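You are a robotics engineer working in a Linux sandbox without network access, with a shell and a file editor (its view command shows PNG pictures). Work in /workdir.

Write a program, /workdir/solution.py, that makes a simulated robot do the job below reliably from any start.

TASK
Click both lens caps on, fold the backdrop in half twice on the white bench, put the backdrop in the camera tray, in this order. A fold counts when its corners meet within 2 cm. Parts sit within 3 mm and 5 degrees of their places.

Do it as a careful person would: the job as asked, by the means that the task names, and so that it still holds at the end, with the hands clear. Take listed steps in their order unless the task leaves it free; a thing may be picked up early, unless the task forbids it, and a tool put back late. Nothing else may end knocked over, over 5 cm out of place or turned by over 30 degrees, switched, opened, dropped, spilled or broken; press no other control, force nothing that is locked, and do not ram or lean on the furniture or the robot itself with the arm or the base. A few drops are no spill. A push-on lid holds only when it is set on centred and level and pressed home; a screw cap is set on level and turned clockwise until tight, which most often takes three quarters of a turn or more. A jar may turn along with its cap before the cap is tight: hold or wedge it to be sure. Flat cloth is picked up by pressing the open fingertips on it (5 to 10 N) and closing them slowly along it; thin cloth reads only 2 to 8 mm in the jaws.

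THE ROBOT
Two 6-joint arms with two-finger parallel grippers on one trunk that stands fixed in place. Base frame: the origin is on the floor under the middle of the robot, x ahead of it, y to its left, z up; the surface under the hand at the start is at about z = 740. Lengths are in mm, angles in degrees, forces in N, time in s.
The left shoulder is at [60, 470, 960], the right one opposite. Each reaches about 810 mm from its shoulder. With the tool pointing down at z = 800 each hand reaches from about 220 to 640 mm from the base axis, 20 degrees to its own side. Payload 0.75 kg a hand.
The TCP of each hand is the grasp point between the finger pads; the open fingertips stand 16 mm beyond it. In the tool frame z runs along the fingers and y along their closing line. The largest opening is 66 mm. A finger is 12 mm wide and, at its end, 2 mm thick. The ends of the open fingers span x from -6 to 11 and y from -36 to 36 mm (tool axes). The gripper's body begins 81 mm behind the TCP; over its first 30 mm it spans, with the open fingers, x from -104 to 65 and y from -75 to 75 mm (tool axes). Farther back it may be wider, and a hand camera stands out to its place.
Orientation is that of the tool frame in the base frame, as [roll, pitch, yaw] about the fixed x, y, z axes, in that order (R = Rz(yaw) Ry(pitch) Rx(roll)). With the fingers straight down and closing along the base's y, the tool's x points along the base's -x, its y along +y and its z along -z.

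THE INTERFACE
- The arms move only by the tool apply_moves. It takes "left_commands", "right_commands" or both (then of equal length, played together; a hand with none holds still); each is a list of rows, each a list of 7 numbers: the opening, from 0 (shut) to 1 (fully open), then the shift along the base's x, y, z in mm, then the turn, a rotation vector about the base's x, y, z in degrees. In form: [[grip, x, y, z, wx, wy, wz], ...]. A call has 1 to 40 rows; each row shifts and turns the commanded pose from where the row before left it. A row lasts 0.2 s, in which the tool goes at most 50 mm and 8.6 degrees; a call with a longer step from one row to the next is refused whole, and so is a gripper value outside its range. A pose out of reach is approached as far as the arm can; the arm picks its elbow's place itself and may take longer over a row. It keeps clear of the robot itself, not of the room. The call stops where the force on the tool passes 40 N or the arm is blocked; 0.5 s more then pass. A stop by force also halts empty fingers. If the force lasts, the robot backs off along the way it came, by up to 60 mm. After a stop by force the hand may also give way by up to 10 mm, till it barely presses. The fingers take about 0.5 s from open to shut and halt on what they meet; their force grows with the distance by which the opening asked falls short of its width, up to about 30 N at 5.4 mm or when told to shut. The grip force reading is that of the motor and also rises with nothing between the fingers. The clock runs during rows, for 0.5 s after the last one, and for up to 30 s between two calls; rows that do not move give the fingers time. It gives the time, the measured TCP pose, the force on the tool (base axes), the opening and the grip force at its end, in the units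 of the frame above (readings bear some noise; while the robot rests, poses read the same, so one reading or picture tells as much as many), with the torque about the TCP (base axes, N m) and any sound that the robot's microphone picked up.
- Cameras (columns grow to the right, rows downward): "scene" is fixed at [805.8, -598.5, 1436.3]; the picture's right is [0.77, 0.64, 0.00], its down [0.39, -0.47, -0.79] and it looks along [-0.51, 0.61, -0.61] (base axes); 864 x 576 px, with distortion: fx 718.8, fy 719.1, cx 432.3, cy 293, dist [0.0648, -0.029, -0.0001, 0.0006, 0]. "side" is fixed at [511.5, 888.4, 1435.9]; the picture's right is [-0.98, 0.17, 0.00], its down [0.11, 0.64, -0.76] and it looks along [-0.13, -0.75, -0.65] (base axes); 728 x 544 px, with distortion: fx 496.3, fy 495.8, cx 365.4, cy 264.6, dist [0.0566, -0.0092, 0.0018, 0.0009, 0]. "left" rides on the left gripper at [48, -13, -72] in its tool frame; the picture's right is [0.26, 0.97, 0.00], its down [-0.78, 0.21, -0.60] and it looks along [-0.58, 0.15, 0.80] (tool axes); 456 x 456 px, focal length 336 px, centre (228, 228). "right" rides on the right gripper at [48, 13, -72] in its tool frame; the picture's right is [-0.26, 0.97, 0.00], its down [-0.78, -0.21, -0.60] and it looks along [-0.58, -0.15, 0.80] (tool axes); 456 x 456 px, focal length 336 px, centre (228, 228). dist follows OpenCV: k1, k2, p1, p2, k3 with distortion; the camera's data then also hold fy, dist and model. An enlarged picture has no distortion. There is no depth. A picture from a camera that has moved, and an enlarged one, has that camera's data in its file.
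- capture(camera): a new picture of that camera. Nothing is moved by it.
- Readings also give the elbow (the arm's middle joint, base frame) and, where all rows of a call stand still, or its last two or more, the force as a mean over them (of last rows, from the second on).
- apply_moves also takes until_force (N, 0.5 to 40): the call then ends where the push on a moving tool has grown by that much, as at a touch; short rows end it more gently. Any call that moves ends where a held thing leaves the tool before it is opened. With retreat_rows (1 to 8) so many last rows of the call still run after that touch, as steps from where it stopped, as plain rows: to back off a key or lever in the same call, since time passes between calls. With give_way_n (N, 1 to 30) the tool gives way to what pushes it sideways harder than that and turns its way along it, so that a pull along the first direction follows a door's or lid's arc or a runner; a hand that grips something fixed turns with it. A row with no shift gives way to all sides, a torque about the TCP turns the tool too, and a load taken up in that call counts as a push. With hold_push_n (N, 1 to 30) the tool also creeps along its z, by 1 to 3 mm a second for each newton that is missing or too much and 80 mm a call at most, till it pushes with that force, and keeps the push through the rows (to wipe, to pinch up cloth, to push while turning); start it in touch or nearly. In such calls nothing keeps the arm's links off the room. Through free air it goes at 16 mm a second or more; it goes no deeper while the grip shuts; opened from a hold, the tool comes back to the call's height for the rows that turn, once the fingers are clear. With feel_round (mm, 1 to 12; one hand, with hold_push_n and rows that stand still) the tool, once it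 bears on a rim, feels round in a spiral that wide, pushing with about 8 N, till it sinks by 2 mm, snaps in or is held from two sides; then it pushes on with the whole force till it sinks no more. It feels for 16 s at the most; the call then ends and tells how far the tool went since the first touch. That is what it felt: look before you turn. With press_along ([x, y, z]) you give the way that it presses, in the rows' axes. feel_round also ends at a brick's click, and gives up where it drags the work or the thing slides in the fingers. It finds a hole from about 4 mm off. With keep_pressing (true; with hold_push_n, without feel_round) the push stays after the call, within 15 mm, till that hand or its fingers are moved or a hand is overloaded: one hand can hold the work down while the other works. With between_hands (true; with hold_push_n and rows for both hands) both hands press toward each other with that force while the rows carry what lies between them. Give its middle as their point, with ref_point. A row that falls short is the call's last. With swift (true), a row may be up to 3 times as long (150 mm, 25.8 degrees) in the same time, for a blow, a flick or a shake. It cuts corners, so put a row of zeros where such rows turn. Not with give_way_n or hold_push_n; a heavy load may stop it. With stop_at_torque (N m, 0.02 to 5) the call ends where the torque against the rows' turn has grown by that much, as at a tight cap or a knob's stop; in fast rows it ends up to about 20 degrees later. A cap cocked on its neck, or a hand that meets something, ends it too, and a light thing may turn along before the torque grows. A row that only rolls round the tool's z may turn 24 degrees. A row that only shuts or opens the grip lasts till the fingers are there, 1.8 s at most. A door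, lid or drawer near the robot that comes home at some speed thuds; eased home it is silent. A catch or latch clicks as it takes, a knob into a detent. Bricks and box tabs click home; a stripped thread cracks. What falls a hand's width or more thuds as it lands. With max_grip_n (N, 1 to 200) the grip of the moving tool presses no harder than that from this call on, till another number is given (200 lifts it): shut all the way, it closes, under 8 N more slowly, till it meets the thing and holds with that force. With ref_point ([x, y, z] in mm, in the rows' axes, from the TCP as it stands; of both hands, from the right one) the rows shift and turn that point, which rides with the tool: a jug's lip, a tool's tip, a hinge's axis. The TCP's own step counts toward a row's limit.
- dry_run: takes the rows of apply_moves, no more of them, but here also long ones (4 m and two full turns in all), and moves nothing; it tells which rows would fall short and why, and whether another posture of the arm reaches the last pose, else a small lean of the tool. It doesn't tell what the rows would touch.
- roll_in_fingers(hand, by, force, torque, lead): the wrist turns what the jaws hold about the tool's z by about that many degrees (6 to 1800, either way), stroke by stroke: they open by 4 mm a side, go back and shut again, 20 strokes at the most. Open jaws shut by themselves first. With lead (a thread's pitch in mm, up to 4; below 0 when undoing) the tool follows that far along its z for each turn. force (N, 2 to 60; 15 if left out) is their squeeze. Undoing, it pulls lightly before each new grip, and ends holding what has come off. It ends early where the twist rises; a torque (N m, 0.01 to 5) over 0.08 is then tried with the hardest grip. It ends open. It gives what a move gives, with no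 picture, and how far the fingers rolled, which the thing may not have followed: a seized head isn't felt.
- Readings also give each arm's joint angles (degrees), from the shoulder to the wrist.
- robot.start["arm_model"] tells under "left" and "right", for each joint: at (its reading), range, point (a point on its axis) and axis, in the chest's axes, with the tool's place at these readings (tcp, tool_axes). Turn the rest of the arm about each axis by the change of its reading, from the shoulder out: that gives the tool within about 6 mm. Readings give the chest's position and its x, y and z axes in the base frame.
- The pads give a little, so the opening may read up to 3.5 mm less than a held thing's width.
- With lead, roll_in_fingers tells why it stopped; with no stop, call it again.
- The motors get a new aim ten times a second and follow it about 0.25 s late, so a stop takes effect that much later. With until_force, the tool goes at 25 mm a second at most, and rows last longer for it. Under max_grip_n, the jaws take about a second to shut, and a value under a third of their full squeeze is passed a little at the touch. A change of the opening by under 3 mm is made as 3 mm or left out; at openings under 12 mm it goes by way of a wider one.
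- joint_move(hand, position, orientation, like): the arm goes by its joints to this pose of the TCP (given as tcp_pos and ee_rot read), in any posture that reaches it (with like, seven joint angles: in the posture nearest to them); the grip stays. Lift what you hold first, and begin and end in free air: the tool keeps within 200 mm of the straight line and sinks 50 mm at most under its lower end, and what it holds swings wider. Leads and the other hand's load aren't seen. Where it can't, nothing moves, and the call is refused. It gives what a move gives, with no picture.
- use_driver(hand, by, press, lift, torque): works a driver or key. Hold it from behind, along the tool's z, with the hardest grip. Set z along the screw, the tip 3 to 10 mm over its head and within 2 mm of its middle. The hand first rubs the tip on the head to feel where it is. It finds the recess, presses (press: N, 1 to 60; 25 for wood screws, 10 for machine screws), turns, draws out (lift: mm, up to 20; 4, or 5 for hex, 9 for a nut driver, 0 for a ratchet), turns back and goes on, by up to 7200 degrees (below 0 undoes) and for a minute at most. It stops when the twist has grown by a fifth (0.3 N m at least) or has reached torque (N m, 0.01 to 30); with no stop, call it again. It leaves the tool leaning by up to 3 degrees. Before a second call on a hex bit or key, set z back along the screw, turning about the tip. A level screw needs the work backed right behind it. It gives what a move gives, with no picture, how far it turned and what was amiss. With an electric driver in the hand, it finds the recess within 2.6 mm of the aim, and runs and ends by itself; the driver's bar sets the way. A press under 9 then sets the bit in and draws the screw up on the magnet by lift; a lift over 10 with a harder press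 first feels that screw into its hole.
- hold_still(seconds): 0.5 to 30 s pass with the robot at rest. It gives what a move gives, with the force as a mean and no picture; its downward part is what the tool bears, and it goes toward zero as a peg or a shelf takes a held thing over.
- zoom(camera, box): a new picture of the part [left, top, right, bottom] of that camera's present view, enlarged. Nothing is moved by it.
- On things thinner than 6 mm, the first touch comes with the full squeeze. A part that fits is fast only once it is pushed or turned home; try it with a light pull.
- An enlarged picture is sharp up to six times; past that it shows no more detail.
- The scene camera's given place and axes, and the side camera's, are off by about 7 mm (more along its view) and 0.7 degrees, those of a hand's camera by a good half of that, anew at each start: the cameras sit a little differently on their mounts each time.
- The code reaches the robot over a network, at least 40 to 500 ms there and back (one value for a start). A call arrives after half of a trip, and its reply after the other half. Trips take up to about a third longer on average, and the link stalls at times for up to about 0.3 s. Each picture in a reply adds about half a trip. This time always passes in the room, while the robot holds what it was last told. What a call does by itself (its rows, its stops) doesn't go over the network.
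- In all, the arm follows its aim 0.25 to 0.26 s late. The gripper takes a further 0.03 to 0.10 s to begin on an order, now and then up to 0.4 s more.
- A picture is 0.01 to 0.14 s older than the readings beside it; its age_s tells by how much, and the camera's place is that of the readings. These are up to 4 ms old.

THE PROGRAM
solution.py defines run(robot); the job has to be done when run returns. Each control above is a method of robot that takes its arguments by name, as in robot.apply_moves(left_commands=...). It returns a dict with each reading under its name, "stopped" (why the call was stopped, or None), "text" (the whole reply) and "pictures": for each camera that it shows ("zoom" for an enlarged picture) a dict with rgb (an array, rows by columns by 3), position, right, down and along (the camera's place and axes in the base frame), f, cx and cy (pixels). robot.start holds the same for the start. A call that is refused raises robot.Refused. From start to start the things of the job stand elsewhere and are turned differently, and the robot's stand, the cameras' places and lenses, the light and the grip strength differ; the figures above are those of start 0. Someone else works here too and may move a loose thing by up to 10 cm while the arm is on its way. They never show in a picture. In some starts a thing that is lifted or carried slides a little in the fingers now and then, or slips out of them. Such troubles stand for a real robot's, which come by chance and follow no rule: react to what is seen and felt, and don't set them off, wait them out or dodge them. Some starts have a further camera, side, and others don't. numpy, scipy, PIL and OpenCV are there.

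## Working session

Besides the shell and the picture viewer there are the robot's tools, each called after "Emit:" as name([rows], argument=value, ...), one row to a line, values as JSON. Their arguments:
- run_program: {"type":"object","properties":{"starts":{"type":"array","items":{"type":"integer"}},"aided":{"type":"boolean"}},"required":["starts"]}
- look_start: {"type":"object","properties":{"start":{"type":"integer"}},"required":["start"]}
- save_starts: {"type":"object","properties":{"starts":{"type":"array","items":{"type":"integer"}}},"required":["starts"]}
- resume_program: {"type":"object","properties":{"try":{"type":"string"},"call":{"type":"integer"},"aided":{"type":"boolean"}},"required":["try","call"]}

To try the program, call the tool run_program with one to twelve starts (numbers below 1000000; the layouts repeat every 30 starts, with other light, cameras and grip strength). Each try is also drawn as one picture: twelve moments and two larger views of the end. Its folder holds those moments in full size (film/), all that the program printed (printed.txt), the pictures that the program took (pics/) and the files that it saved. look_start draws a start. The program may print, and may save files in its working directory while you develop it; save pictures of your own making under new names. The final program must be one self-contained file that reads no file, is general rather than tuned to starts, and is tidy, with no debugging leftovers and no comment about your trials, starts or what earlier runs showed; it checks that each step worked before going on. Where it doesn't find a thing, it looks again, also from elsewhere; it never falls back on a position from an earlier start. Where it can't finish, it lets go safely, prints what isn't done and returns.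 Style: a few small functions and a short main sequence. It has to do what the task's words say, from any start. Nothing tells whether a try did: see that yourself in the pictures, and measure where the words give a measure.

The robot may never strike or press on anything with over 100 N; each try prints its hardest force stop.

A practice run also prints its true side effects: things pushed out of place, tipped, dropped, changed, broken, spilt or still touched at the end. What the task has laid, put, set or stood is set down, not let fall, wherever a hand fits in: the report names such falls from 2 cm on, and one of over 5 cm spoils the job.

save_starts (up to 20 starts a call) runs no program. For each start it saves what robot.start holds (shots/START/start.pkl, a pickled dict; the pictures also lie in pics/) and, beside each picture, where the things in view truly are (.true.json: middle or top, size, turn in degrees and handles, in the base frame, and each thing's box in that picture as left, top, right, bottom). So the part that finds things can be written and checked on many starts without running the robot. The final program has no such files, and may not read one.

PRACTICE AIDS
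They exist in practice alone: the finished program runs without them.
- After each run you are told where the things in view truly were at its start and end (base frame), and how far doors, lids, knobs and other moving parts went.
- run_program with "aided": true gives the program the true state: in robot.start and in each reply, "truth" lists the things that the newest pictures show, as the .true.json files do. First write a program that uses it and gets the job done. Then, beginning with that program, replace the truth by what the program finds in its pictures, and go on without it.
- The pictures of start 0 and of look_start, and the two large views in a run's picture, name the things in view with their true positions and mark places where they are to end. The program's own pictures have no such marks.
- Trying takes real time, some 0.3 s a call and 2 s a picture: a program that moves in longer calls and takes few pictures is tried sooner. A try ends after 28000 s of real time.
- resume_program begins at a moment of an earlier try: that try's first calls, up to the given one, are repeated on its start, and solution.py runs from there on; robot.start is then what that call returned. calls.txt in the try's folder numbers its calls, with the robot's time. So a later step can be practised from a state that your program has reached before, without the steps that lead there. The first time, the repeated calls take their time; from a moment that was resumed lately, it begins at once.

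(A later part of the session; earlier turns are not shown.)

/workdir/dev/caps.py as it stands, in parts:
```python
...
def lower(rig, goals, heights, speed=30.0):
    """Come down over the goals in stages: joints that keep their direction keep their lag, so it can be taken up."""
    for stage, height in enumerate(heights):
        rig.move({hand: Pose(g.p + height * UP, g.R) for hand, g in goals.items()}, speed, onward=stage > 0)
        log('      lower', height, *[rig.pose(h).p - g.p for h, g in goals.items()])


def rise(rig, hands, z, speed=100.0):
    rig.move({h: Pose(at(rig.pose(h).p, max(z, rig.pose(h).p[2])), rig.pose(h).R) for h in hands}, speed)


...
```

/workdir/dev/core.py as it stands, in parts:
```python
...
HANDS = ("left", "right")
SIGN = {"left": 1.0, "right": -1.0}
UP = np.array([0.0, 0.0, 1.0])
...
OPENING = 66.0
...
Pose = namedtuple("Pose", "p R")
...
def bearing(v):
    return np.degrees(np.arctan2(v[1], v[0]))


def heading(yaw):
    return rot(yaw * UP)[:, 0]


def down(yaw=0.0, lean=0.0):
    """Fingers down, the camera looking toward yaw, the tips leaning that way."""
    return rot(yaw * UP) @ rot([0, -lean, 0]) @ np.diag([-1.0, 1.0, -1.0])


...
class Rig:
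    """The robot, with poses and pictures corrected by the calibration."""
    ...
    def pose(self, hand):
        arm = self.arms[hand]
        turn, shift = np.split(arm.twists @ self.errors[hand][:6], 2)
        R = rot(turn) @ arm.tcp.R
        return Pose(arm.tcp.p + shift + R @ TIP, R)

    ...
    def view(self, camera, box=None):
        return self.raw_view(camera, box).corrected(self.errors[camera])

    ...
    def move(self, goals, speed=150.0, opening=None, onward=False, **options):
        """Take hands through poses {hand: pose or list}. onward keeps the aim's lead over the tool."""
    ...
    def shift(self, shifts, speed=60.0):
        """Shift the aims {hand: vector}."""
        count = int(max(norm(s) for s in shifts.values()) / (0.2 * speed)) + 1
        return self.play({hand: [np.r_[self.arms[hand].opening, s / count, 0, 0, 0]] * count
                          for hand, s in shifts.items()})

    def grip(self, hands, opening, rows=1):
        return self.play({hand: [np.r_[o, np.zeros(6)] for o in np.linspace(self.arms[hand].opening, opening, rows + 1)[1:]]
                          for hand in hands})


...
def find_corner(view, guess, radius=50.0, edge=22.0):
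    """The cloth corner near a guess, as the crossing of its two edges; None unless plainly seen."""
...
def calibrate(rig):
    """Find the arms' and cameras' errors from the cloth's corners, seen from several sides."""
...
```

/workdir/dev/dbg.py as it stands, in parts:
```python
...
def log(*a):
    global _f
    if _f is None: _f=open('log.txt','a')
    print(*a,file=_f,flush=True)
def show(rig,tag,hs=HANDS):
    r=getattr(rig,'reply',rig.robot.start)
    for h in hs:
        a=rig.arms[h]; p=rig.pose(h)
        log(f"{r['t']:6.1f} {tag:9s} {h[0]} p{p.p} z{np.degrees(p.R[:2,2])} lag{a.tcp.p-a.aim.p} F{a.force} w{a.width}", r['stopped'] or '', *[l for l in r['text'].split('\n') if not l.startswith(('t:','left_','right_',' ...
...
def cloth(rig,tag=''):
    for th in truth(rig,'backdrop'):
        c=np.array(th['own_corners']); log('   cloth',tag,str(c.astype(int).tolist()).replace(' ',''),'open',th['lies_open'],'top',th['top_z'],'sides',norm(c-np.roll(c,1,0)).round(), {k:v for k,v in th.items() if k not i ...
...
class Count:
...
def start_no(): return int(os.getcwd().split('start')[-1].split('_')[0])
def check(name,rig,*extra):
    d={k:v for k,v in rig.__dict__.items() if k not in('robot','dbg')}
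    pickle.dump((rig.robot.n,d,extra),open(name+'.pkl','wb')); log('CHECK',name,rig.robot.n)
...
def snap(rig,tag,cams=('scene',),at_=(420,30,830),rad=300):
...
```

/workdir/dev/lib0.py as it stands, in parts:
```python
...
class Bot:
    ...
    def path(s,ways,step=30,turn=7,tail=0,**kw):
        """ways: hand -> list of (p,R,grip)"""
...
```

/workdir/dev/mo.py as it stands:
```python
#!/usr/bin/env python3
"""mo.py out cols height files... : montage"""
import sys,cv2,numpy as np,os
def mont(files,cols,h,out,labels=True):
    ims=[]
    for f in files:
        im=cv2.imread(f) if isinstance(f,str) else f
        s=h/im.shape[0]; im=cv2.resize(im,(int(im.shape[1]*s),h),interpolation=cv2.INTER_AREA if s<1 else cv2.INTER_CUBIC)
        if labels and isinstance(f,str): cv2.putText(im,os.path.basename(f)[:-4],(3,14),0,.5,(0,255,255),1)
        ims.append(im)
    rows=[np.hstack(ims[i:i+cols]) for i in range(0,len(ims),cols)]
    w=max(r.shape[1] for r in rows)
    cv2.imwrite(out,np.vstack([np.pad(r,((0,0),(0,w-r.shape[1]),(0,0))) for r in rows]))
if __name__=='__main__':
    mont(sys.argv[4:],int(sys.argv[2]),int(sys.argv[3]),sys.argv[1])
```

```bash
cd /workdir && cat runs/012_start0/log.txt | cut -c1-260; for s in 8 15 28; do echo; grep -E "held|lower 2 |feel|RETRY|w200|CHECK" runs/012_start$s/log.txt | cut -c1-200; done; python3 dev/mo.py dev/o.png 3 450 $(for s in 0 15; do for n in s01_hang_sc s01_hang_si s05_w200_sc; do echo runs/012_start$s/$n.png; done; done)
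```

```text
CHECK cal 18
   RETRY cap
      lower 20 [ 0.5 -1.2 26.6]
      lower 12 [-4.5 -0.8 10.8]
      lower 0 [-0.6  0.  -0.1]
  53.3 grip      r p[ 395.6 -370.2  742.7] z[0.4 0.3] lag[-2.6 -0.3  5.1] F[-3.3 -1.5  2.9] w39.6 
      lower 32 [-0.1 -0.8 37.9]
   held [-2.5 -0.4 10.2]
      lower 17 [-1.4 -0.5 16.1]
      lower 9 [ 0.2 -0.2  9.1]
      lower 2 [1.  0.7 3.2]
   feel [  0.8  -0.  -16.3] ['the right tool went since the first touch: [-0.1, -0.5, -8.7]', 'heard: snap']
      lower 20 [ 3.3  0.7 28.6]
      lower 12 [ 0.5 -0.3 10.7]
      lower 0 [-2.4 -2.  -0.9]
  84.8 grip      r p[ 326.  -154.1  742. ] z[-0.4 -0.2] lag[ 1.2 -0.1  6.1] F[-3.4 -1.2  2.2] w39.4 
      lower 32 [ 2.3 -0.4 37.1]
   held [ 2.1 -0.4 12. ]
      lower 17 [ 1.6  0.  18.6]
      lower 9 [-0.1 -0.1  8.5]
      lower 2 [-2.  -0.4 -0.4]
      lower 32 [ 0.9  1.1 27.6]
   held [ 2.  -0.4 12.1]
      lower 17 [-0.3 -0.6 16.3]
      lower 9 [ 0.4 -1.5 10.2]
      lower 2 [ 0.3 -0.8  8.5]
   feel [  2.    0.1 -13.1] ['the right tool went since the first touch: [-1.0, -0.4, -9.9]']
      lower 10 [ 4.6  0.  19.9]
      lower -2 [ 2.3 -0.1  0.4]
   RETRY cap
      lower 20 [ 4.9  0.6 29.4]
      lower 12 [-0.2  0.7 12.3]
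      lower 0 [-1.4 -0.5 -1. ]
 136.3 grip      r p[ 331.9 -156.4  741.7] z[-0.1 -0.1] lag[2.5 0.3 8.3] F[ 0.9 -0.3  5.6] w39.4 
      lower 32 [ 0.8 -1.6 35. ]
   held [ 1.9 -0.3 12.1]
      lower 17 [ 3.1  0.2 20.7]
      lower 9 [ 0.2  0.6 10.1]
      lower 2 [-0.7  0.7  0.9]
   feel [  1.5   0.  -14.2] ['the right tool went since the first touch: [0.1, -0.4, -1.0]', 'heard: snap']
CHECK caps 117
 164.6 press     l p[372.8 127.7 740.6] z[ 0.4 -0.3] lag[-1.9  1.4  8.6] F[-7.5  8.4 12.8] w47.5 
 164.6 press     r p[ 411.7 -101.   742.9] z[-0.1 -0. ] lag[ 3.1 -1.1 11. ] F[-5.9 -6.9  8.2] w47.9 
 173.5 shut      l p[374.9 124.6 740.5] z[ 0.4 -0.8] lag[ 0.1 -1.6  8.4] F[-4.6  4.3 11.9] w6.8 
 173.5 shut      r p[412.9 -98.7 742.9] z[-0.   0.2] lag[ 4.1  1.2 11. ] F[-5.3 -4.1  7.8] w5.6 
 175.4 up        l p[363.8 135.8 804.4] z[-1.6  1.1] lag[ -7.1   6.6 -16.4] F[-0.5  1.  -5.3] w2.3 
 175.4 up        r p[ 407.9 -105.5  803.8] z[-1.3 -1.3] lag[ -3.6  -4.1 -17.3] F[-0.6  0.3 -5. ] w2.3 
   cloth  [[342,139,807],[398,-108,803],[641,-98,741],[597,192,741]] open 0.55 top 821.0 sides [269. 253. 251. 293.] 
 178.6 hang      l p[ 398.5  169.7 1099.3] z[-0.1 -0.7] lag[-1.8 -0.7 -1.1] F[-11.2   8.7  -8.5] w2.3 
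 178.6 hang      r p[ 402.6 -127.5 1104.7] z[ 0.6 -0.1] lag[3.5 3.6 5. ] F[-6.2 -6.5 -5. ] w2.2 
   cloth hang [[376,174,1100],[394,-128,1103],[401,-173,820],[379,203,824]] open 0.24 top 1118.0 sides [278. 303. 287. 377.] 
CHECK hang 131
 181.2 w170      l p[ 402.2  185.9 1087.9] z[-1.4  0.4] lag[  2.4  -4.2 -12. ] F[ 11.1 -10.7   6.6] w2.3 
 181.2 w170      r p[ 405.6 -143.1 1092.2] z[-0.7 -1.2] lag[ 6.3  6.8 -7.9] F[14.1 14.1  8.2] w2.2 
   cloth w170 [[380,190,1090],[397,-143,1091],[427,-180,804],[418,217,809]] open 0.2 top 1106.0 sides [285. 333. 291. 397.] 
 182.8 w180      l p[ 400.5  190.3 1087.5] z[-1.5 -0.1] lag[  0.9  -9.6 -12.7] F[  9.8 -12.4   4.4] w2.3 
 182.8 w180      r p[ 404.5 -148.  1090.3] z[-0.7 -0.7] lag[ 4.9 12.1 -9.7] F[12.6 17.8  8.8] w2.2 
   cloth w180 [[378,194,1089],[396,-148,1089],[424,-180,802],[411,219,808]] open 0.17 top 1104.0 sides [284. 342. 290. 399.] 
 184.4 w190      l p[ 397.1  193.  1088.8] z[-1.9 -0.7] lag[ -2.4 -16.9 -11.5] F[ 12.3 -20.2   7.5] w2.3 
 184.4 w190      r p[ 398.9 -150.4 1088.4] z[-1.  -0.3] lag[ -0.7  19.7 -11.7] F[12.7 24.   8.1] w2.3 
   cloth w190 [[375,197,1091],[391,-151,1088],[426,-176,798],[410,223,809]] open 0.15 top 1104.0 sides [285. 348. 293. 399.] 
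 185.9 w200      l p[ 393.3  194.8 1087.5] z[-2.1 -1.5] lag[ -6.1 -24.8 -12.7] F[ 10.7 -27.6   6.8] w2.5 
 185.9 w200      r p[ 394.6 -152.6 1088.7] z[-1.3  0.4] lag[ -4.9  27.3 -11.4] F[12.2 29.6  6.9] w2.3 
   cloth w200 [[371,199,1090],[387,-153,1088],[425,-176,798],[412,223,808]] open 0.16 top 1103.0 sides [286. 352. 293. 399.] 

CHECK cal 18
   RETRY cap
   held [-1.  -0.3 11.5]
      lower 2 [2.4 0.4 2.9]
   held [-1.2 -0.2 11.8]
      lower 2 [ 0.6 -0.3  2.9]
   feel [  0.7   0.  -14.2] ['the right tool went since the first touch: [-0.5, 0.0, -1.0]', 'heard: snap']
   held [ 2.1 -0.1 11.9]
      lower 2 [ 0.5 -0.9  4.2]
   feel [  1.1   0.1 -14.3] ['the right tool went since the first touch: [-0.3, 0.3, -1.2]', 'heard: snap']
CHECK caps 91
CHECK hang 105
 126.9 w200      l p[ 391.6  195.2 1085.8] z[-2.3 -1. ] lag[ -7.7 -24.5 -14.5] F[ 10.3 -27.2   5.2] w2.6 
 126.9 w200      r p[ 394.5 -152.9 1087.5] z[-1.1  0.7] lag[ -5.1  27.  -12.6] F[12.4 31.8  8.5] w2.6 
   cloth w200 [[374,198,1086],[385,-156,1086],[425,-177,793],[408,222,803]] open 0.15 top 1101.0 sides [286. 354. 296. 399.] 

CHECK cal 18
   held [ 1.5 -0.1 10.4]
      lower 2 [0.1 0.7 1.1]
   feel [  1.   -0.  -15.1] ['the right tool went since the first touch: [-0.1, -0.4, -0.9]', 'heard: snap']
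   held [ 0.5 -0.6 11.3]
      lower 2 [2.  0.3 4.7]
   held [ 0.5 -0.5 11.5]
      lower 2 [ 0.4 -0.3  4.1]
   feel [  0.5  -0.5 -13.4] ['the right tool went since the first touch: [-0.4, -0.2, -0.9]', 'heard: snap']
CHECK caps 81
CHECK hang 95
 127.6 w200      l p[ 392.5  193.5 1085.9] z[-2.5 -1.3] lag[ -6.9 -26.2 -14.2] F[ 12.2 -29.    6.9] w2.5 
 127.6 w200      r p[ 395.8 -151.7 1088.7] z[-1.   0.6] lag[ -3.8  28.  -11.6] F[13.7 31.2  8.1] w3.0 
   cloth w200 [[377,190,1086],[386,-162,1094],[453,-206,837],[413,188,802]] open 0.17 top 1107.0 sides [286. 352. 269. 398.] 

CHECK cal 18
   held [ 3.  -0.  10.4]
      lower 2 [-1.9 -0.7  0.7]
   held [ 2.6 -0.1 10.1]
      lower 2 [-1.7 -0.4  1.9]
   feel [  0.3   0.  -13.9] ['the right tool went since the first touch: [0.0, -0.4, -0.9]', 'heard: snap']
   RETRY cap
   held [ 1.7  0.1 11.5]
      lower 2 [1.3 0.7 2.4]
   feel [  0.8   0.1 -14.6] ['the right tool went since the first touch: [-0.1, -0.3, -1.6]', 'heard: snap']
CHECK caps 91
CHECK hang 105
 169.7 w200      l p[ 390.3  193.7 1089. ] z[-2.3 -1.3] lag[ -9.1 -26.  -11.1] F[ 12.  -27.9   7.8] w2.4 
 169.7 w200      r p[ 397.6 -152.4 1088. ] z[-1.3  0.2] lag[ -2.2  27.7 -12.1] F[13.1 30.7  7.9] w2.2 
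   cloth w200 [[381,194,1089],[397,-154,1095],[422,-163,771],[416,235,804]] open 0.12 top 1104.0 sides [290. 348. 325. 399.] 
```

View /workdir/dev/o.png

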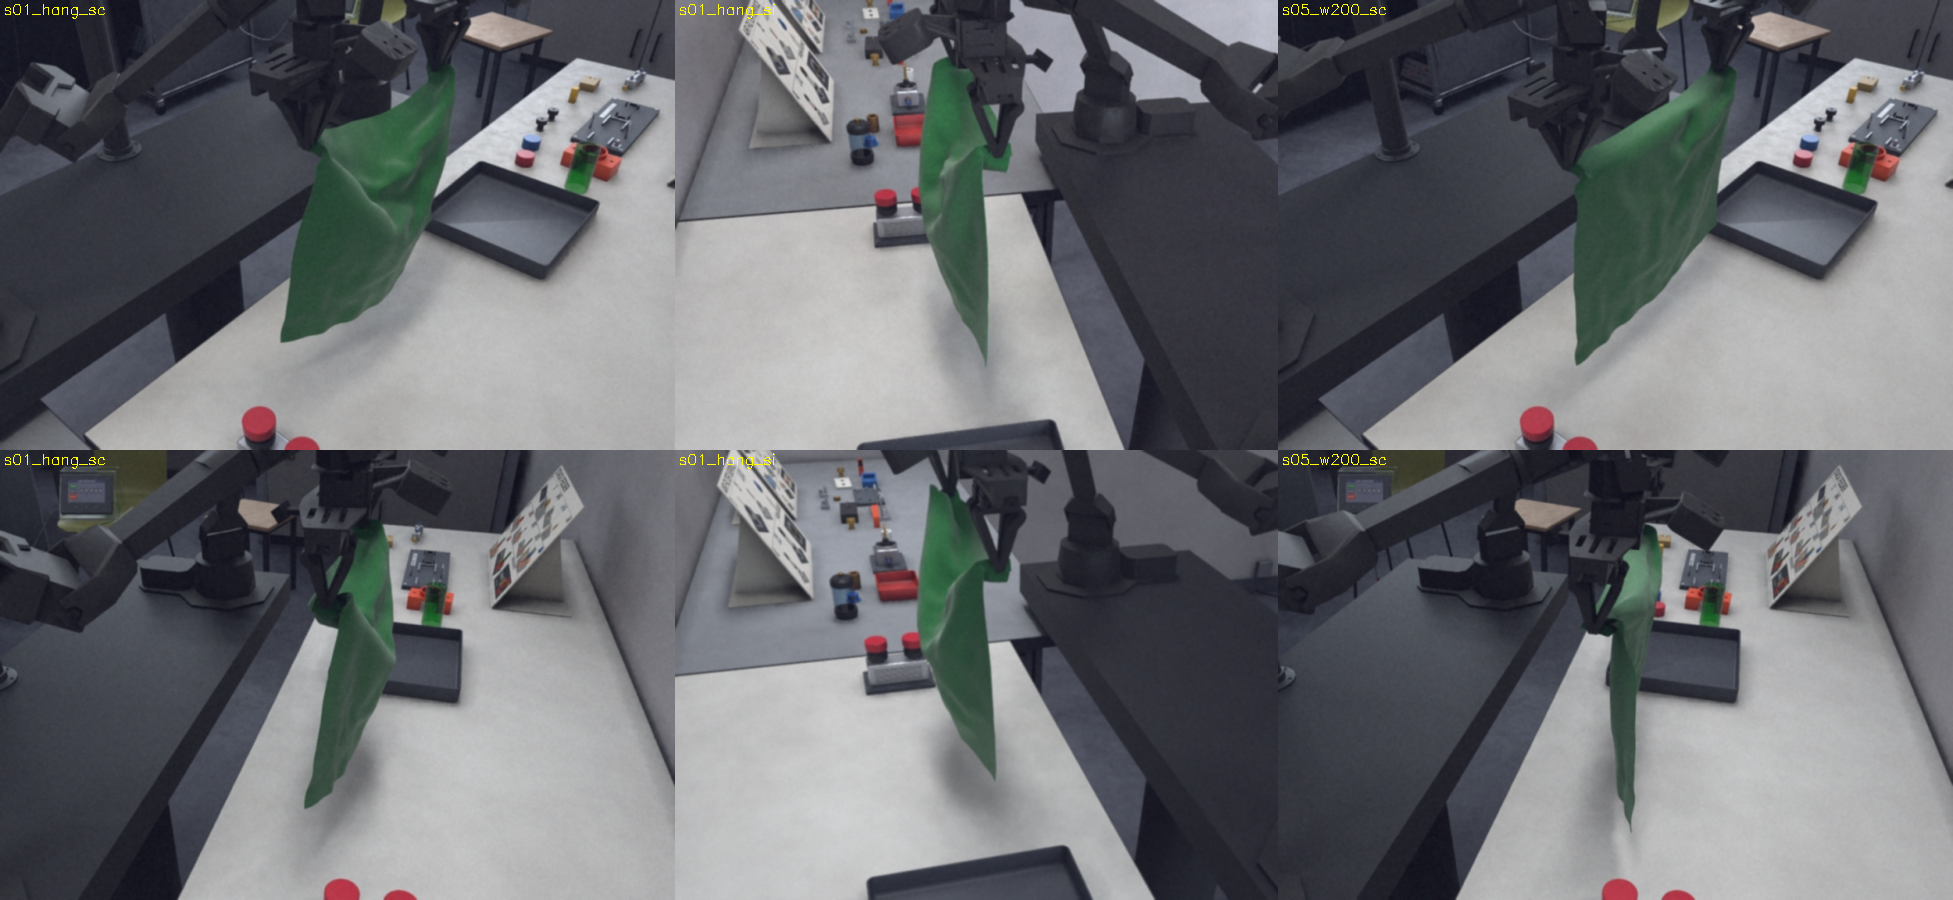

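```bash
cd /workdir
cat > dev/cloth.py <<'EOF'
from caps import *
from dbg import log, show, save, snap, cloth, truth

def press(rig, goals, opening=48, depth=9):
    rig.move({h: Pose(g.p + 25 * UP, g.R) for h, g in goals.items()}, speed=80, opening=opening)
    for height in (18, 9):
        rig.move({h: Pose(g.p + height * UP, g.R) for h, g in goals.items()}, 30, onward=True)
    rig.shift({h: UP * (g.p[2] - depth - rig.pose(h).p[2] + rig.arms[h].tcp.p[2] - rig.arms[h].aim.p[2]) for h, g in goals.items()}, 20)
    show(rig, 'press', goals)
    if not rig.grip(list(goals), 0, 6): rig.grip(list(goals), 0)
EOF
cat > solution.py <<'EOF'
import sys; sys.path.insert(0,'/workdir/dev')
from dbg import *
from cloth import *
VAR={2:('C',40,'air'),4:('C',40,'press'),7:('A',42,'air'),10:('A',42,'press'),13:('C',30,'air'),17:('C',30,'press')}
def run(robot):
    var,span,rel=VAR[start_no()]; log(var,span,rel)
    rig=Rig(Count(robot)); cs=calibrate(rig); check('cal',rig,cs)
    cor=dict(left=cs[0],right=cs[1]); op=span+6
    def gp(h,c):
        s=SIGN[h]; b=bearing(c.out); top=heading(b+s*135); side=heading(b-s*135)
        if var=='A': return Pose(c.p+(span-op/2)*top+14*side,down(bearing(side)))
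        return Pose(c.p+(span-op/2)*side+13*top,down(bearing(top)))
    rig.move({h:Pose(gp(h,c).p+80*UP,gp(h,c).R) for h,c in cor.items()},opening=OPENING)
    cor={h:find_corner(rig.view(h),c) or c for h,c in cor.items()}
    g={h:gp(h,c) for h,c in cor.items()}
    press(rig,g,op); show(rig,'shut')
    rig.move({h:Pose(v.p+80*UP,v.R) for h,v in g.items()},speed=80); show(rig,'up'); cloth(rig)
    w=183 if var=='C' else 165
    Rr={h:down(-90*SIGN[h]*(var=='C')) for h in HANDS}
    P=lambda x,z,w=w:{h:Pose(np.array([x,25+SIGN[h]*w,740+z]),Rr[h]) for h in HANDS}
    rig.move(P(340,330,w-15),speed=150); rig.move(P(310,320),speed=80); show(rig,'hang'); snap(rig,'hang',('scene',)+HANDS,(400,20,900),330)
    rig.move(P(400,240),speed=80); cloth(rig)
    rig.move(P(500,130),speed=80); show(rig,'far'); snap(rig,'far',('scene',)+HANDS,(420,20,800),300)
    T=cloth(rig); tg=dict(left=T[3],right=T[2]); x=(T[2][0]+T[3][0])/2
    rig.move(P(x+60,55),speed=80); show(rig,'near'); snap(rig,'near',('scene',)+HANDS,(420,20,800),300)
    T=cloth(rig); tg=dict(left=T[3],right=T[2])
    off=(span-op/2) if var=='C' else 14
    g={h:Pose(np.array([tg[h][0]+off,(T[2][1]+T[3][1])/2+SIGN[h]*w,743]),Rr[h]) for h in HANDS}
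    lower(rig,g,(25,14,6)); show(rig,'low'); snap(rig,'low',HANDS); check('low',rig,g)
    if rel=='press':
        rig.shift({h: UP * (737 - rig.pose(h).p[2] + rig.arms[h].tcp.p[2] - rig.arms[h].aim.p[2]) for h in HANDS}, 20)
    rig.grip(HANDS,op+6,6); show(rig,'open'); snap(rig,'open',HANDS)
    rise(rig,HANDS,860,50); snap(rig,'done',('scene',)+HANDS,(420,20,760),260)
    T=cloth(rig); log('RES',var,span,rel,T[0]-T[3],T[1]-T[2]); check('fold1',rig)
EOF
```

```text
(no output)
```

Emit:
run_program(starts=[2,4,7,10,13,17], aided=true)

```text
start 2: the program ran to its end; ended at 59 s after 54 calls; force stops 0; side effects: none; picture: runs/013_start2/film.png
truly, at the start (base frame, mm): lens cap middle [368.0, -241.0, 747.0], turned -97.0 degrees; lens cap middle [296.0, -319.0, 747.0], turned -55.0 degrees; backdrop middle [495.0, 29.0, 751.0], its own corners [[350.0, 154.0, 741.0], [403.0, -125.0, 741.0], [639.0, -96.0, 741.0], [592.0, 188.0, 741.0]], 53% lying open; white bench top [595.0, 470.0, 740.0], turned -90.0 degrees; backdrop tray top [465.0, 405.0, 744.0], turned -90.0 degrees; camera tray middle [465.0, 405.0, 757.0], turned -90.0 degrees
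truly, at the end (base frame, mm): lens cap middle [368.0, -241.0, 747.0], turned -97.0 degrees; lens cap middle [296.0, -319.0, 747.0], turned -55.0 degrees; backdrop middle [361.0, 8.0, 745.0], its own corners [[314.0, 207.0, 746.0], [304.0, -171.0, 756.0], [313.0, -185.0, 741.0], [320.0, 210.0, 741.0]], 45% lying open; white bench top [595.0, 470.0, 740.0], turned -90.0 degrees; backdrop tray top [465.0, 405.0, 744.0], turned -90.0 degrees; camera tray middle [465.0, 405.0, 757.0], turned -90.0 degrees

start 4: the program ran to its end; ended at 67 s after 55 calls; force stops 0; side effects: none; picture: runs/013_start4/film.png
truly, at the start (base frame, mm): lens cap middle [350.0, -252.0, 747.0], turned -69.0 degrees; lens cap middle [290.0, -349.0, 747.0], turned -94.0 degrees; backdrop middle [495.0, 29.0, 751.0], its own corners [[350.0, 154.0, 741.0], [403.0, -125.0, 741.0], [639.0, -96.0, 741.0], [592.0, 188.0, 741.0]], 53% lying open; white bench top [595.0, 470.0, 740.0], turned -90.0 degrees; backdrop tray top [465.0, 405.0, 744.0], turned -90.0 degrees; camera tray middle [465.0, 405.0, 757.0], turned -90.0 degrees
truly, at the end (base frame, mm): lens cap middle [350.0, -252.0, 747.0], turned -69.0 degrees; lens cap middle [290.0, -349.0, 747.0], turned -94.0 degrees; backdrop middle [372.0, 10.0, 745.0], its own corners [[325.0, 208.0, 741.0], [327.0, -166.0, 742.0], [305.0, -192.0, 741.0], [316.0, 203.0, 741.0]], 46% lying open; white bench top [595.0, 470.0, 740.0], turned -90.0 degrees; backdrop tray top [465.0, 405.0, 744.0], turned -90.0 degrees; camera tray middle [465.0, 405.0, 757.0], turned -90.0 degrees

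start 7: the program ran to its end; ended at 85 s after 54 calls; force stops 0; side effects: none; picture: runs/013_start7/film.png
truly, at the start (base frame, mm): lens cap middle [380.0, -228.0, 747.0], turned -55.0 degrees; lens cap middle [288.0, -302.0, 747.0], turned -90.0 degrees; backdrop middle [495.0, 29.0, 751.0], its own corners [[350.0, 154.0, 741.0], [403.0, -125.0, 741.0], [639.0, -96.0, 741.0], [592.0, 188.0, 741.0]], 53% lying open; white bench top [595.0, 470.0, 740.0], turned -90.0 degrees; backdrop tray top [465.0, 405.0, 744.0], turned -90.0 degrees; camera tray middle [465.0, 405.0, 757.0], turned -90.0 degrees
truly, at the end (base frame, mm): lens cap middle [380.0, -228.0, 747.0], turned -55.0 degrees; lens cap middle [288.0, -302.0, 747.0], turned -90.0 degrees; backdrop middle [460.0, 11.0, 746.0], its own corners [[356.0, 182.0, 742.0], [459.0, -165.0, 741.0], [457.0, -163.0, 741.0], [359.0, 198.0, 741.0]], 47% lying open; white bench top [595.0, 470.0, 740.0], turned -90.0 degrees; backdrop tray top [465.0, 405.0, 744.0], turned -90.0 degrees; camera tray middle [465.0, 405.0, 757.0], turned -90.0 degrees

start 10: the program ran to its end; ended at 82 s after 55 calls; force stops 0; side effects: none; picture: runs/013_start10/film.png
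truly, at the start (base frame, mm): lens cap middle [332.0, -256.0, 747.0], turned -95.0 degrees; lens cap middle [372.0, -370.0, 747.0], turned -89.0 degrees; backdrop middle [495.0, 29.0, 751.0], its own corners [[350.0, 154.0, 741.0], [403.0, -125.0, 741.0], [639.0, -96.0, 741.0], [592.0, 188.0, 741.0]], 53% lying open; white bench top [595.0, 470.0, 740.0], turned -90.0 degrees; backdrop tray top [465.0, 405.0, 744.0], turned -90.0 degrees
truly, at the end (base frame, mm): lens cap middle [332.0, -256.0, 747.0], turned -95.0 degrees; lens cap middle [372.0, -370.0, 747.0], turned -89.0 degrees; backdrop middle [435.0, 30.0, 743.0], its own corners [[367.0, 213.0, 743.0], [345.0, -135.0, 743.0], [343.0, -147.0, 741.0], [377.0, 235.0, 741.0]], 50% lying open; white bench top [595.0, 470.0, 740.0], turned -90.0 degrees; backdrop tray top [465.0, 405.0, 744.0], turned -90.0 degrees; camera tray middle [465.0, 405.0, 757.0], turned -90.0 degrees; stack tube middle [525.0, 610.0, 790.0], turned -90.0 degrees; test slug middle [395.0, 640.0, 752.0], turned -90.0 degrees

start 13: the program ran to its end; ended at 64 s after 54 calls; force stops 0; side effects: none; picture: runs/013_start13/film.png
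truly, at the start (base frame, mm): lens cap middle [357.0, -236.0, 747.0], turned -69.0 degrees; lens cap middle [336.0, -313.0, 747.0], turned -108.0 degrees; backdrop middle [495.0, 29.0, 751.0], its own corners [[350.0, 154.0, 741.0], [403.0, -125.0, 741.0], [639.0, -96.0, 741.0], [592.0, 188.0, 741.0]], 53% lying open; white bench top [595.0, 470.0, 740.0], turned -90.0 degrees; backdrop tray top [465.0, 405.0, 744.0], turned -90.0 degrees; camera tray middle [465.0, 405.0, 757.0], turned -90.0 degrees
truly, at the end (base frame, mm): lens cap middle [354.0, -238.0, 747.0], turned -69.0 degrees; lens cap middle [336.0, -313.0, 747.0], turned -108.0 degrees; backdrop middle [366.0, -136.0, 751.0], its own corners [[224.0, 42.0, 724.0], [282.0, -286.0, 741.0], [279.0, -211.0, 741.0], [526.0, 14.0, 741.0]], 51% lying open; white bench top [595.0, 470.0, 740.0], turned -90.0 degrees; backdrop tray top [465.0, 405.0, 744.0], turned -90.0 degrees; camera tray middle [465.0, 405.0, 757.0], turned -90.0 degrees

start 17: the program ran to its end; ended at 76 s after 55 calls; force stops 4, the hardest at 40 N; side effects: none; picture: runs/013_start17/film.png
truly, at the start (base frame, mm): lens cap middle [319.0, -245.0, 747.0], turned -89.0 degrees; lens cap middle [333.0, -362.0, 747.0], turned -90.0 degrees; backdrop middle [495.0, 29.0, 751.0], its own corners [[350.0, 154.0, 741.0], [403.0, -125.0, 741.0], [639.0, -96.0, 741.0], [592.0, 188.0, 741.0]], 53% lying open; white bench top [595.0, 470.0, 740.0], turned -90.0 degrees; backdrop tray top [465.0, 405.0, 744.0], turned -90.0 degrees; camera tray middle [465.0, 405.0, 757.0], turned -90.0 degrees
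truly, at the end (base frame, mm): lens cap middle [317.0, -231.0, 747.0], turned -76.0 degrees; lens cap middle [333.0, -362.0, 747.0], turned -90.0 degrees; backdrop middle [374.0, -127.0, 750.0], its own corners [[216.0, 44.0, 727.0], [319.0, -265.0, 748.0], [286.0, -203.0, 741.0], [536.0, 17.0, 741.0]], 47% lying open; white bench top [595.0, 470.0, 740.0], turned -90.0 degrees; backdrop tray top [465.0, 405.0, 744.0], turned -90.0 degrees; camera tray middle [465.0, 405.0, 757.0], turned -90.0 degrees
```

```bash
cd /workdir && cat runs/013_start2/log.txt | cut -c1-200; for s in 4 7 10 13 17; do echo; grep -E "up |cloth (hang|far|low|open|done)|  low  |RES" runs/013_start$s/log.txt | cut -c1-130; done; python3 dev/mo.py dev/o.png 7 270 $(for s in 2 4 7 10; do for n in s01_hang_sc s02_far_sc s03_near_ri s04_low_ri s05_open_ri s06_done_ri s06_done_sc; do echo runs/013_start$s/$n.png; done; done)
```

```text
C 40 air
CHECK cal 18
  27.6 press     l p[375.8 143.1 743.3] z[0.3 0.1] lag[-0.8  2.4 11.2] F[-5.   5.  10.1] w45.6 
  27.6 press     r p[ 425.3 -101.1  744.4] z[0.7 0.4] lag[ 0.3 -0.4 12.4] F[-2.1 -3.1 11.8] w45.6 
  30.8 shut      l p[378.3 141.4 743.4] z[ 0.8 -0.2] lag[ 1.6  0.9 11.3] F[ 2.1 -1.4 13.4] w2.4 
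  30.8 shut      r p[427.  -99.6 744.6] z[1.  0.5] lag[ 2.   1.1 12.5] F[-2.3 -4.2 11.3] w2.2 
  32.6 up        l p[369.5 152.3 805.4] z[-2.4  1.8] lag[ -7.6   6.9 -15.2] F[-2.3  0.5 -5.7] w2.4 
  32.6 up        r p[ 416.2 -109.7  801.1] z[-3.  -1.8] lag[ -6.7  -6.1 -19.4] F[-1.6 -1.6 -5.5] w1.9 
   cloth  [[360,161,804],[409,-112,803],[643,-99,741],[599,194,741]] open 0.58 top 819.0 sides [249. 277. 242. 296.] 
  36.4 hang      l p[ 313.7  207.4 1056.2] z[-2.2  0.4] lag[ 3.9 -1.  -3.9] F[ 8.  -6.8  4.3] w2.4 
  36.4 hang      r p[ 313.  -156.1 1053.3] z[-2.2 -0.7] lag[ 3.4  2.2 -6.9] F[8.2 9.  4.8] w1.9 
   cloth hang [[305,214,1054],[306,-155,1055],[305,-185,748],[316,216,750]] open 0.13 top 1070.0 sides [304. 369. 308. 401.] 
   cloth  [[386,219,981],[388,-159,983],[314,-184,741],[314,214,741]] open 0.33 top 997.0 sides [251. 378. 254. 398.] 
  42.1 far       l p[493.2 210.2 870.5] z[-2.3  0.1] lag[-4.8  2.3  1.1] F[-10.6   6.3  -0.8] w2.4 
  42.1 far       r p[ 493.9 -158.8  868.9] z[-1.8 -0.4] lag[-5.9 -1.1 -1. ] F[-11.9  -8.6  -0.5] w1.9 
   cloth far [[484,218,869],[487,-160,871],[314,-184,741],[314,214,741]] open 0.6 top 885.0 sides [213. 378. 218. 398.] 
   cloth  [[484,218,869],[487,-160,871],[314,-184,741],[314,214,741]] open 0.6 top 885.0 sides [213. 378. 218. 398.] 
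  45.6 near      l p[370.5 210.5 788.8] z[-3.  -0.2] lag[-2.6  4.5 -6.3] F[ 8.5 -6.6 -3.5] w2.4 
  45.6 near      r p[ 370.2 -161.4  784.3] z[-2.7 -0.4] lag[ -3.   -3.7 -10.3] F[ 8.8  8.5 -3.7] w1.9 
   cloth near [[362,219,787],[363,-163,787],[314,-184,741],[314,214,741]] open 0.49 top 803.0 sides [ 67. 382.  70. 398.] 
   cloth  [[362,219,787],[363,-163,787],[314,-184,741],[314,214,741]] open 0.49 top 803.0 sides [ 67. 382.  70. 398.] 
      lower 25 [-3.9  2.8 22.6] [-5.1 -4.3 17.4]
      lower 14 [ 1.4 -3.2 20.4] [-0.3  0.6 16.7]
      lower 6 [-1.  -1.5  9.8] [ 3.4  5.  16.9]
  51.1 low       l p[330.  196.5 752.8] z[ 0.2 -0.5] lag[-2.3  1.2  7.2] F[-1.2 -0.7  3.7] w2.4 
  51.1 low       r p[ 334.4 -163.   759.9] z[1.1 1.3] lag[-1.1  0.3  5.6] F[1.4 3.  2.8] w1.9 
   cloth low [[321,206,750],[327,-165,762],[313,-184,741],[319,210,741]] open 0.45 top 773.0 sides [ 10. 371.  32. 394.] 
CHECK low 47
  54.9 open      l p[330.7 198.1 751.8] z[ 0.4 -0.2] lag[-1.7  2.8  6.1] F[ 0.5 -1.   2.2] w51.8 
  54.9 open      r p[ 334.7 -163.2  759.7] z[1.2 1.2] lag[-0.8  0.1  5.4] F[-1.4 -3.7  0.5] w52.1 
   cloth open [[314,207,746],[304,-171,756],[313,-185,741],[320,210,741]] open 0.45 top 769.0 sides [  8. 378.  22. 395.] 
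   cloth done [[314,207,746],[304,-171,756],[313,-185,741],[320,210,741]] open 0.45 top 768.0 sides [  8. 378.  22. 395.] 
   cloth  [[314,207,746],[304,-171,756],[313,-185,741],[320,210,741]] open 0.45 top 768.0 sides [  8. 378.  22. 395.] 
RES C 40 air [-6. -3.  5.] [-9. 14. 15.]
CHECK fold1 54

  37.9 up        l p[357.4 146.7 807. ] z[-3.2  1.3] lag[ -7.8   7.6 -14.4] F[-1.4  0.3 -6.2] w2.5 
  37.9 up        r p[ 409.3 -112.2  800.3] z[-2.9 -2.1] lag[ -7.5  -4.8 -20.5] F[-1.6 -0.5 -5.4] w2.0 
   cloth hang [[315,220,1054],[313,-156,1057],[296,-182,750],[309,216,750]] open 0.12 top 1071.0 sides [304. 376. 309. 398.] 
   cloth far [[495,221,871],[492,-159,874],[299,-181,741],[324,212,741]] open 0.6 top 887.0 sides [215. 380. 235. 394.] 
   cloth low [[342,214,746],[317,-164,761],[278,-184,741],[317,203,741]] open 0.46 top 774.0 sides [ 28. 379.  48. 389.] 
   cloth open [[325,208,741],[330,-165,742],[310,-192,743],[316,203,741]] open 0.46 top 766.0 sides [ 10. 373.  34. 395.] 
   cloth done [[325,208,741],[327,-166,742],[305,-192,741],[316,203,741]] open 0.46 top 766.0 sides [ 10. 374.  34. 395.] 
RES C 40 press [9. 5. 0.] [22. 26.  1.]

  42.3 up        l p[358.9 143.5 810.4] z[-0.7  0.8] lag[ -5.6   3.5 -11.1] F[ 3.6 -4.4 -5.6] w2.5 
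  42.3 up        r p[ 404.4 -106.1  799.3] z[-1.8 -1.4] lag[ -8.3  -6.7 -21.4] F[ 2.3  2.1 -5.5] w2.6 
   cloth hang [[302,185,1056],[304,-143,1049],[342,-196,801],[335,199,773]] open 0.18 top 1070.0 sides [285. 328. 256. 396.] 
   cloth far [[482,184,871],[484,-147,869],[451,-172,741],[362,199,741]] open 0.49 top 886.0 sides [178. 331. 135. 382.] 
   cloth low [[364,172,757],[458,-158,747],[456,-168,741],[359,198,741]] open 0.46 top 779.0 sides [ 31. 343.  12. 379.] 
   cloth open [[356,182,742],[464,-158,741],[458,-161,741],[359,198,741]] open 0.47 top 784.0 sides [ 16. 357.   7. 372.] 
   cloth done [[356,182,742],[459,-165,741],[457,-163,741],[359,198,741]] open 0.47 top 781.0 sides [ 16. 362.   3. 374.] 
RES A 42 air [ -3. -16.   1.] [ 2. -2.  0.]

  45.2 up        l p[361.1 141.  809.1] z[-1.2  1.1] lag[ -5.6   6.2 -12.3] F[-0.4  0.  -6.8] w2.3 
  45.2 up        r p[ 406.3 -107.4  801.9] z[-1.4 -1.2] lag[ -6.4  -7.1 -19.1] F[ 2.1  2.7 -5.8] w2.2 
   cloth hang [[296,187,1057],[303,-140,1061],[336,-162,746],[332,234,779]] open 0.17 top 1072.0 sides [284. 327. 317. 397.] 
   cloth far [[476,189,874],[484,-144,880],[349,-162,741],[374,236,741]] open 0.55 top 890.0 sides [174. 333. 195. 399.] 
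   cloth low [[376,203,757],[356,-131,769],[348,-164,741],[377,235,741]] open 0.5 top 779.0 sides [ 36. 335.  44. 400.] 
   cloth open [[367,213,743],[358,-126,743],[344,-139,741],[377,235,741]] open 0.49 top 765.0 sides [ 24. 339.  19. 375.] 
   cloth done [[367,213,743],[345,-135,743],[343,-147,741],[377,235,741]] open 0.5 top 759.0 sides [ 24. 349.  12. 384.] 
RES A 42 press [-10. -22.   2.] [ 2. 12.  2.]

  38.0 up        l p[360.8 145.1 807.9] z[-2.6  1.3] lag[ -6.1   6.5 -13.3] F[-0.3  0.4 -5.4] w0.0 
  38.0 up        r p[ 408.4 -112.3  799.9] z[-2.8 -1.4] lag[ -7.4  -5.3 -20.8] F[-0.8 -0.2 -5.6] w2.7 
   cloth hang [[190,28,741],[308,-162,1050],[283,-200,758],[526,15,741]] open 0.44 top 1062.0 sides [336. 381. 296. 325.] 
   cloth far [[219,39,724],[491,-165,868],[280,-207,746],[526,15,741]] open 0.46 top 880.0 sides [308. 369. 247. 331.] 
   cloth low [[224,42,724],[291,-284,760],[279,-212,741],[526,14,741]] open 0.5 top 788.0 sides [304. 335.  75. 335.] 
   cloth open [[224,42,724],[282,-286,741],[279,-211,741],[526,14,741]] open 0.51 top 787.0 sides [304. 334.  75. 334.] 
   cloth done [[224,42,724],[282,-286,741],[279,-211,741],[526,14,741]] open 0.51 top 787.0 sides [304. 334.  75. 334.] 
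RES C 30 air [-302.   28.  -17.] [  3. -75.   0.]

  35.9 up        l p[348.8 148.9 809.1] z[-3.   1.6] lag[ -7.7   7.6 -12.6] F[-1.   0.7 -6.3] w0.0 
  35.9 up        r p[ 399.2 -115.3  799.5] z[-3.1 -2.1] lag[ -8.2  -7.2 -21.6] F[-0.7 -1.  -4.9] w1.9 
   cloth hang [[202,40,744],[318,-156,1049],[289,-199,758],[536,18,741]] open 0.43 top 1061.0 sides [335. 381. 296. 329.] 
   cloth far [[214,42,727],[495,-159,868],[286,-201,741],[536,17,741]] open 0.45 top 880.0 sides [323. 373. 248. 332.] 
   cloth low [[217,45,730],[314,-268,760],[286,-203,741],[536,17,741]] open 0.48 top 799.0 sides [320. 329.  73. 333.] 
   cloth open [[216,44,727],[320,-267,751],[286,-203,741],[536,17,741]] open 0.47 top 795.0 sides [321. 329.  73. 333.] 
   cloth done [[216,44,727],[319,-265,748],[286,-203,741],[536,17,741]] open 0.47 top 795.0 sides [321. 326.  71. 333.] 
RES C 30 press [-320.   27.  -14.] [ 33. -62.   7.]
```

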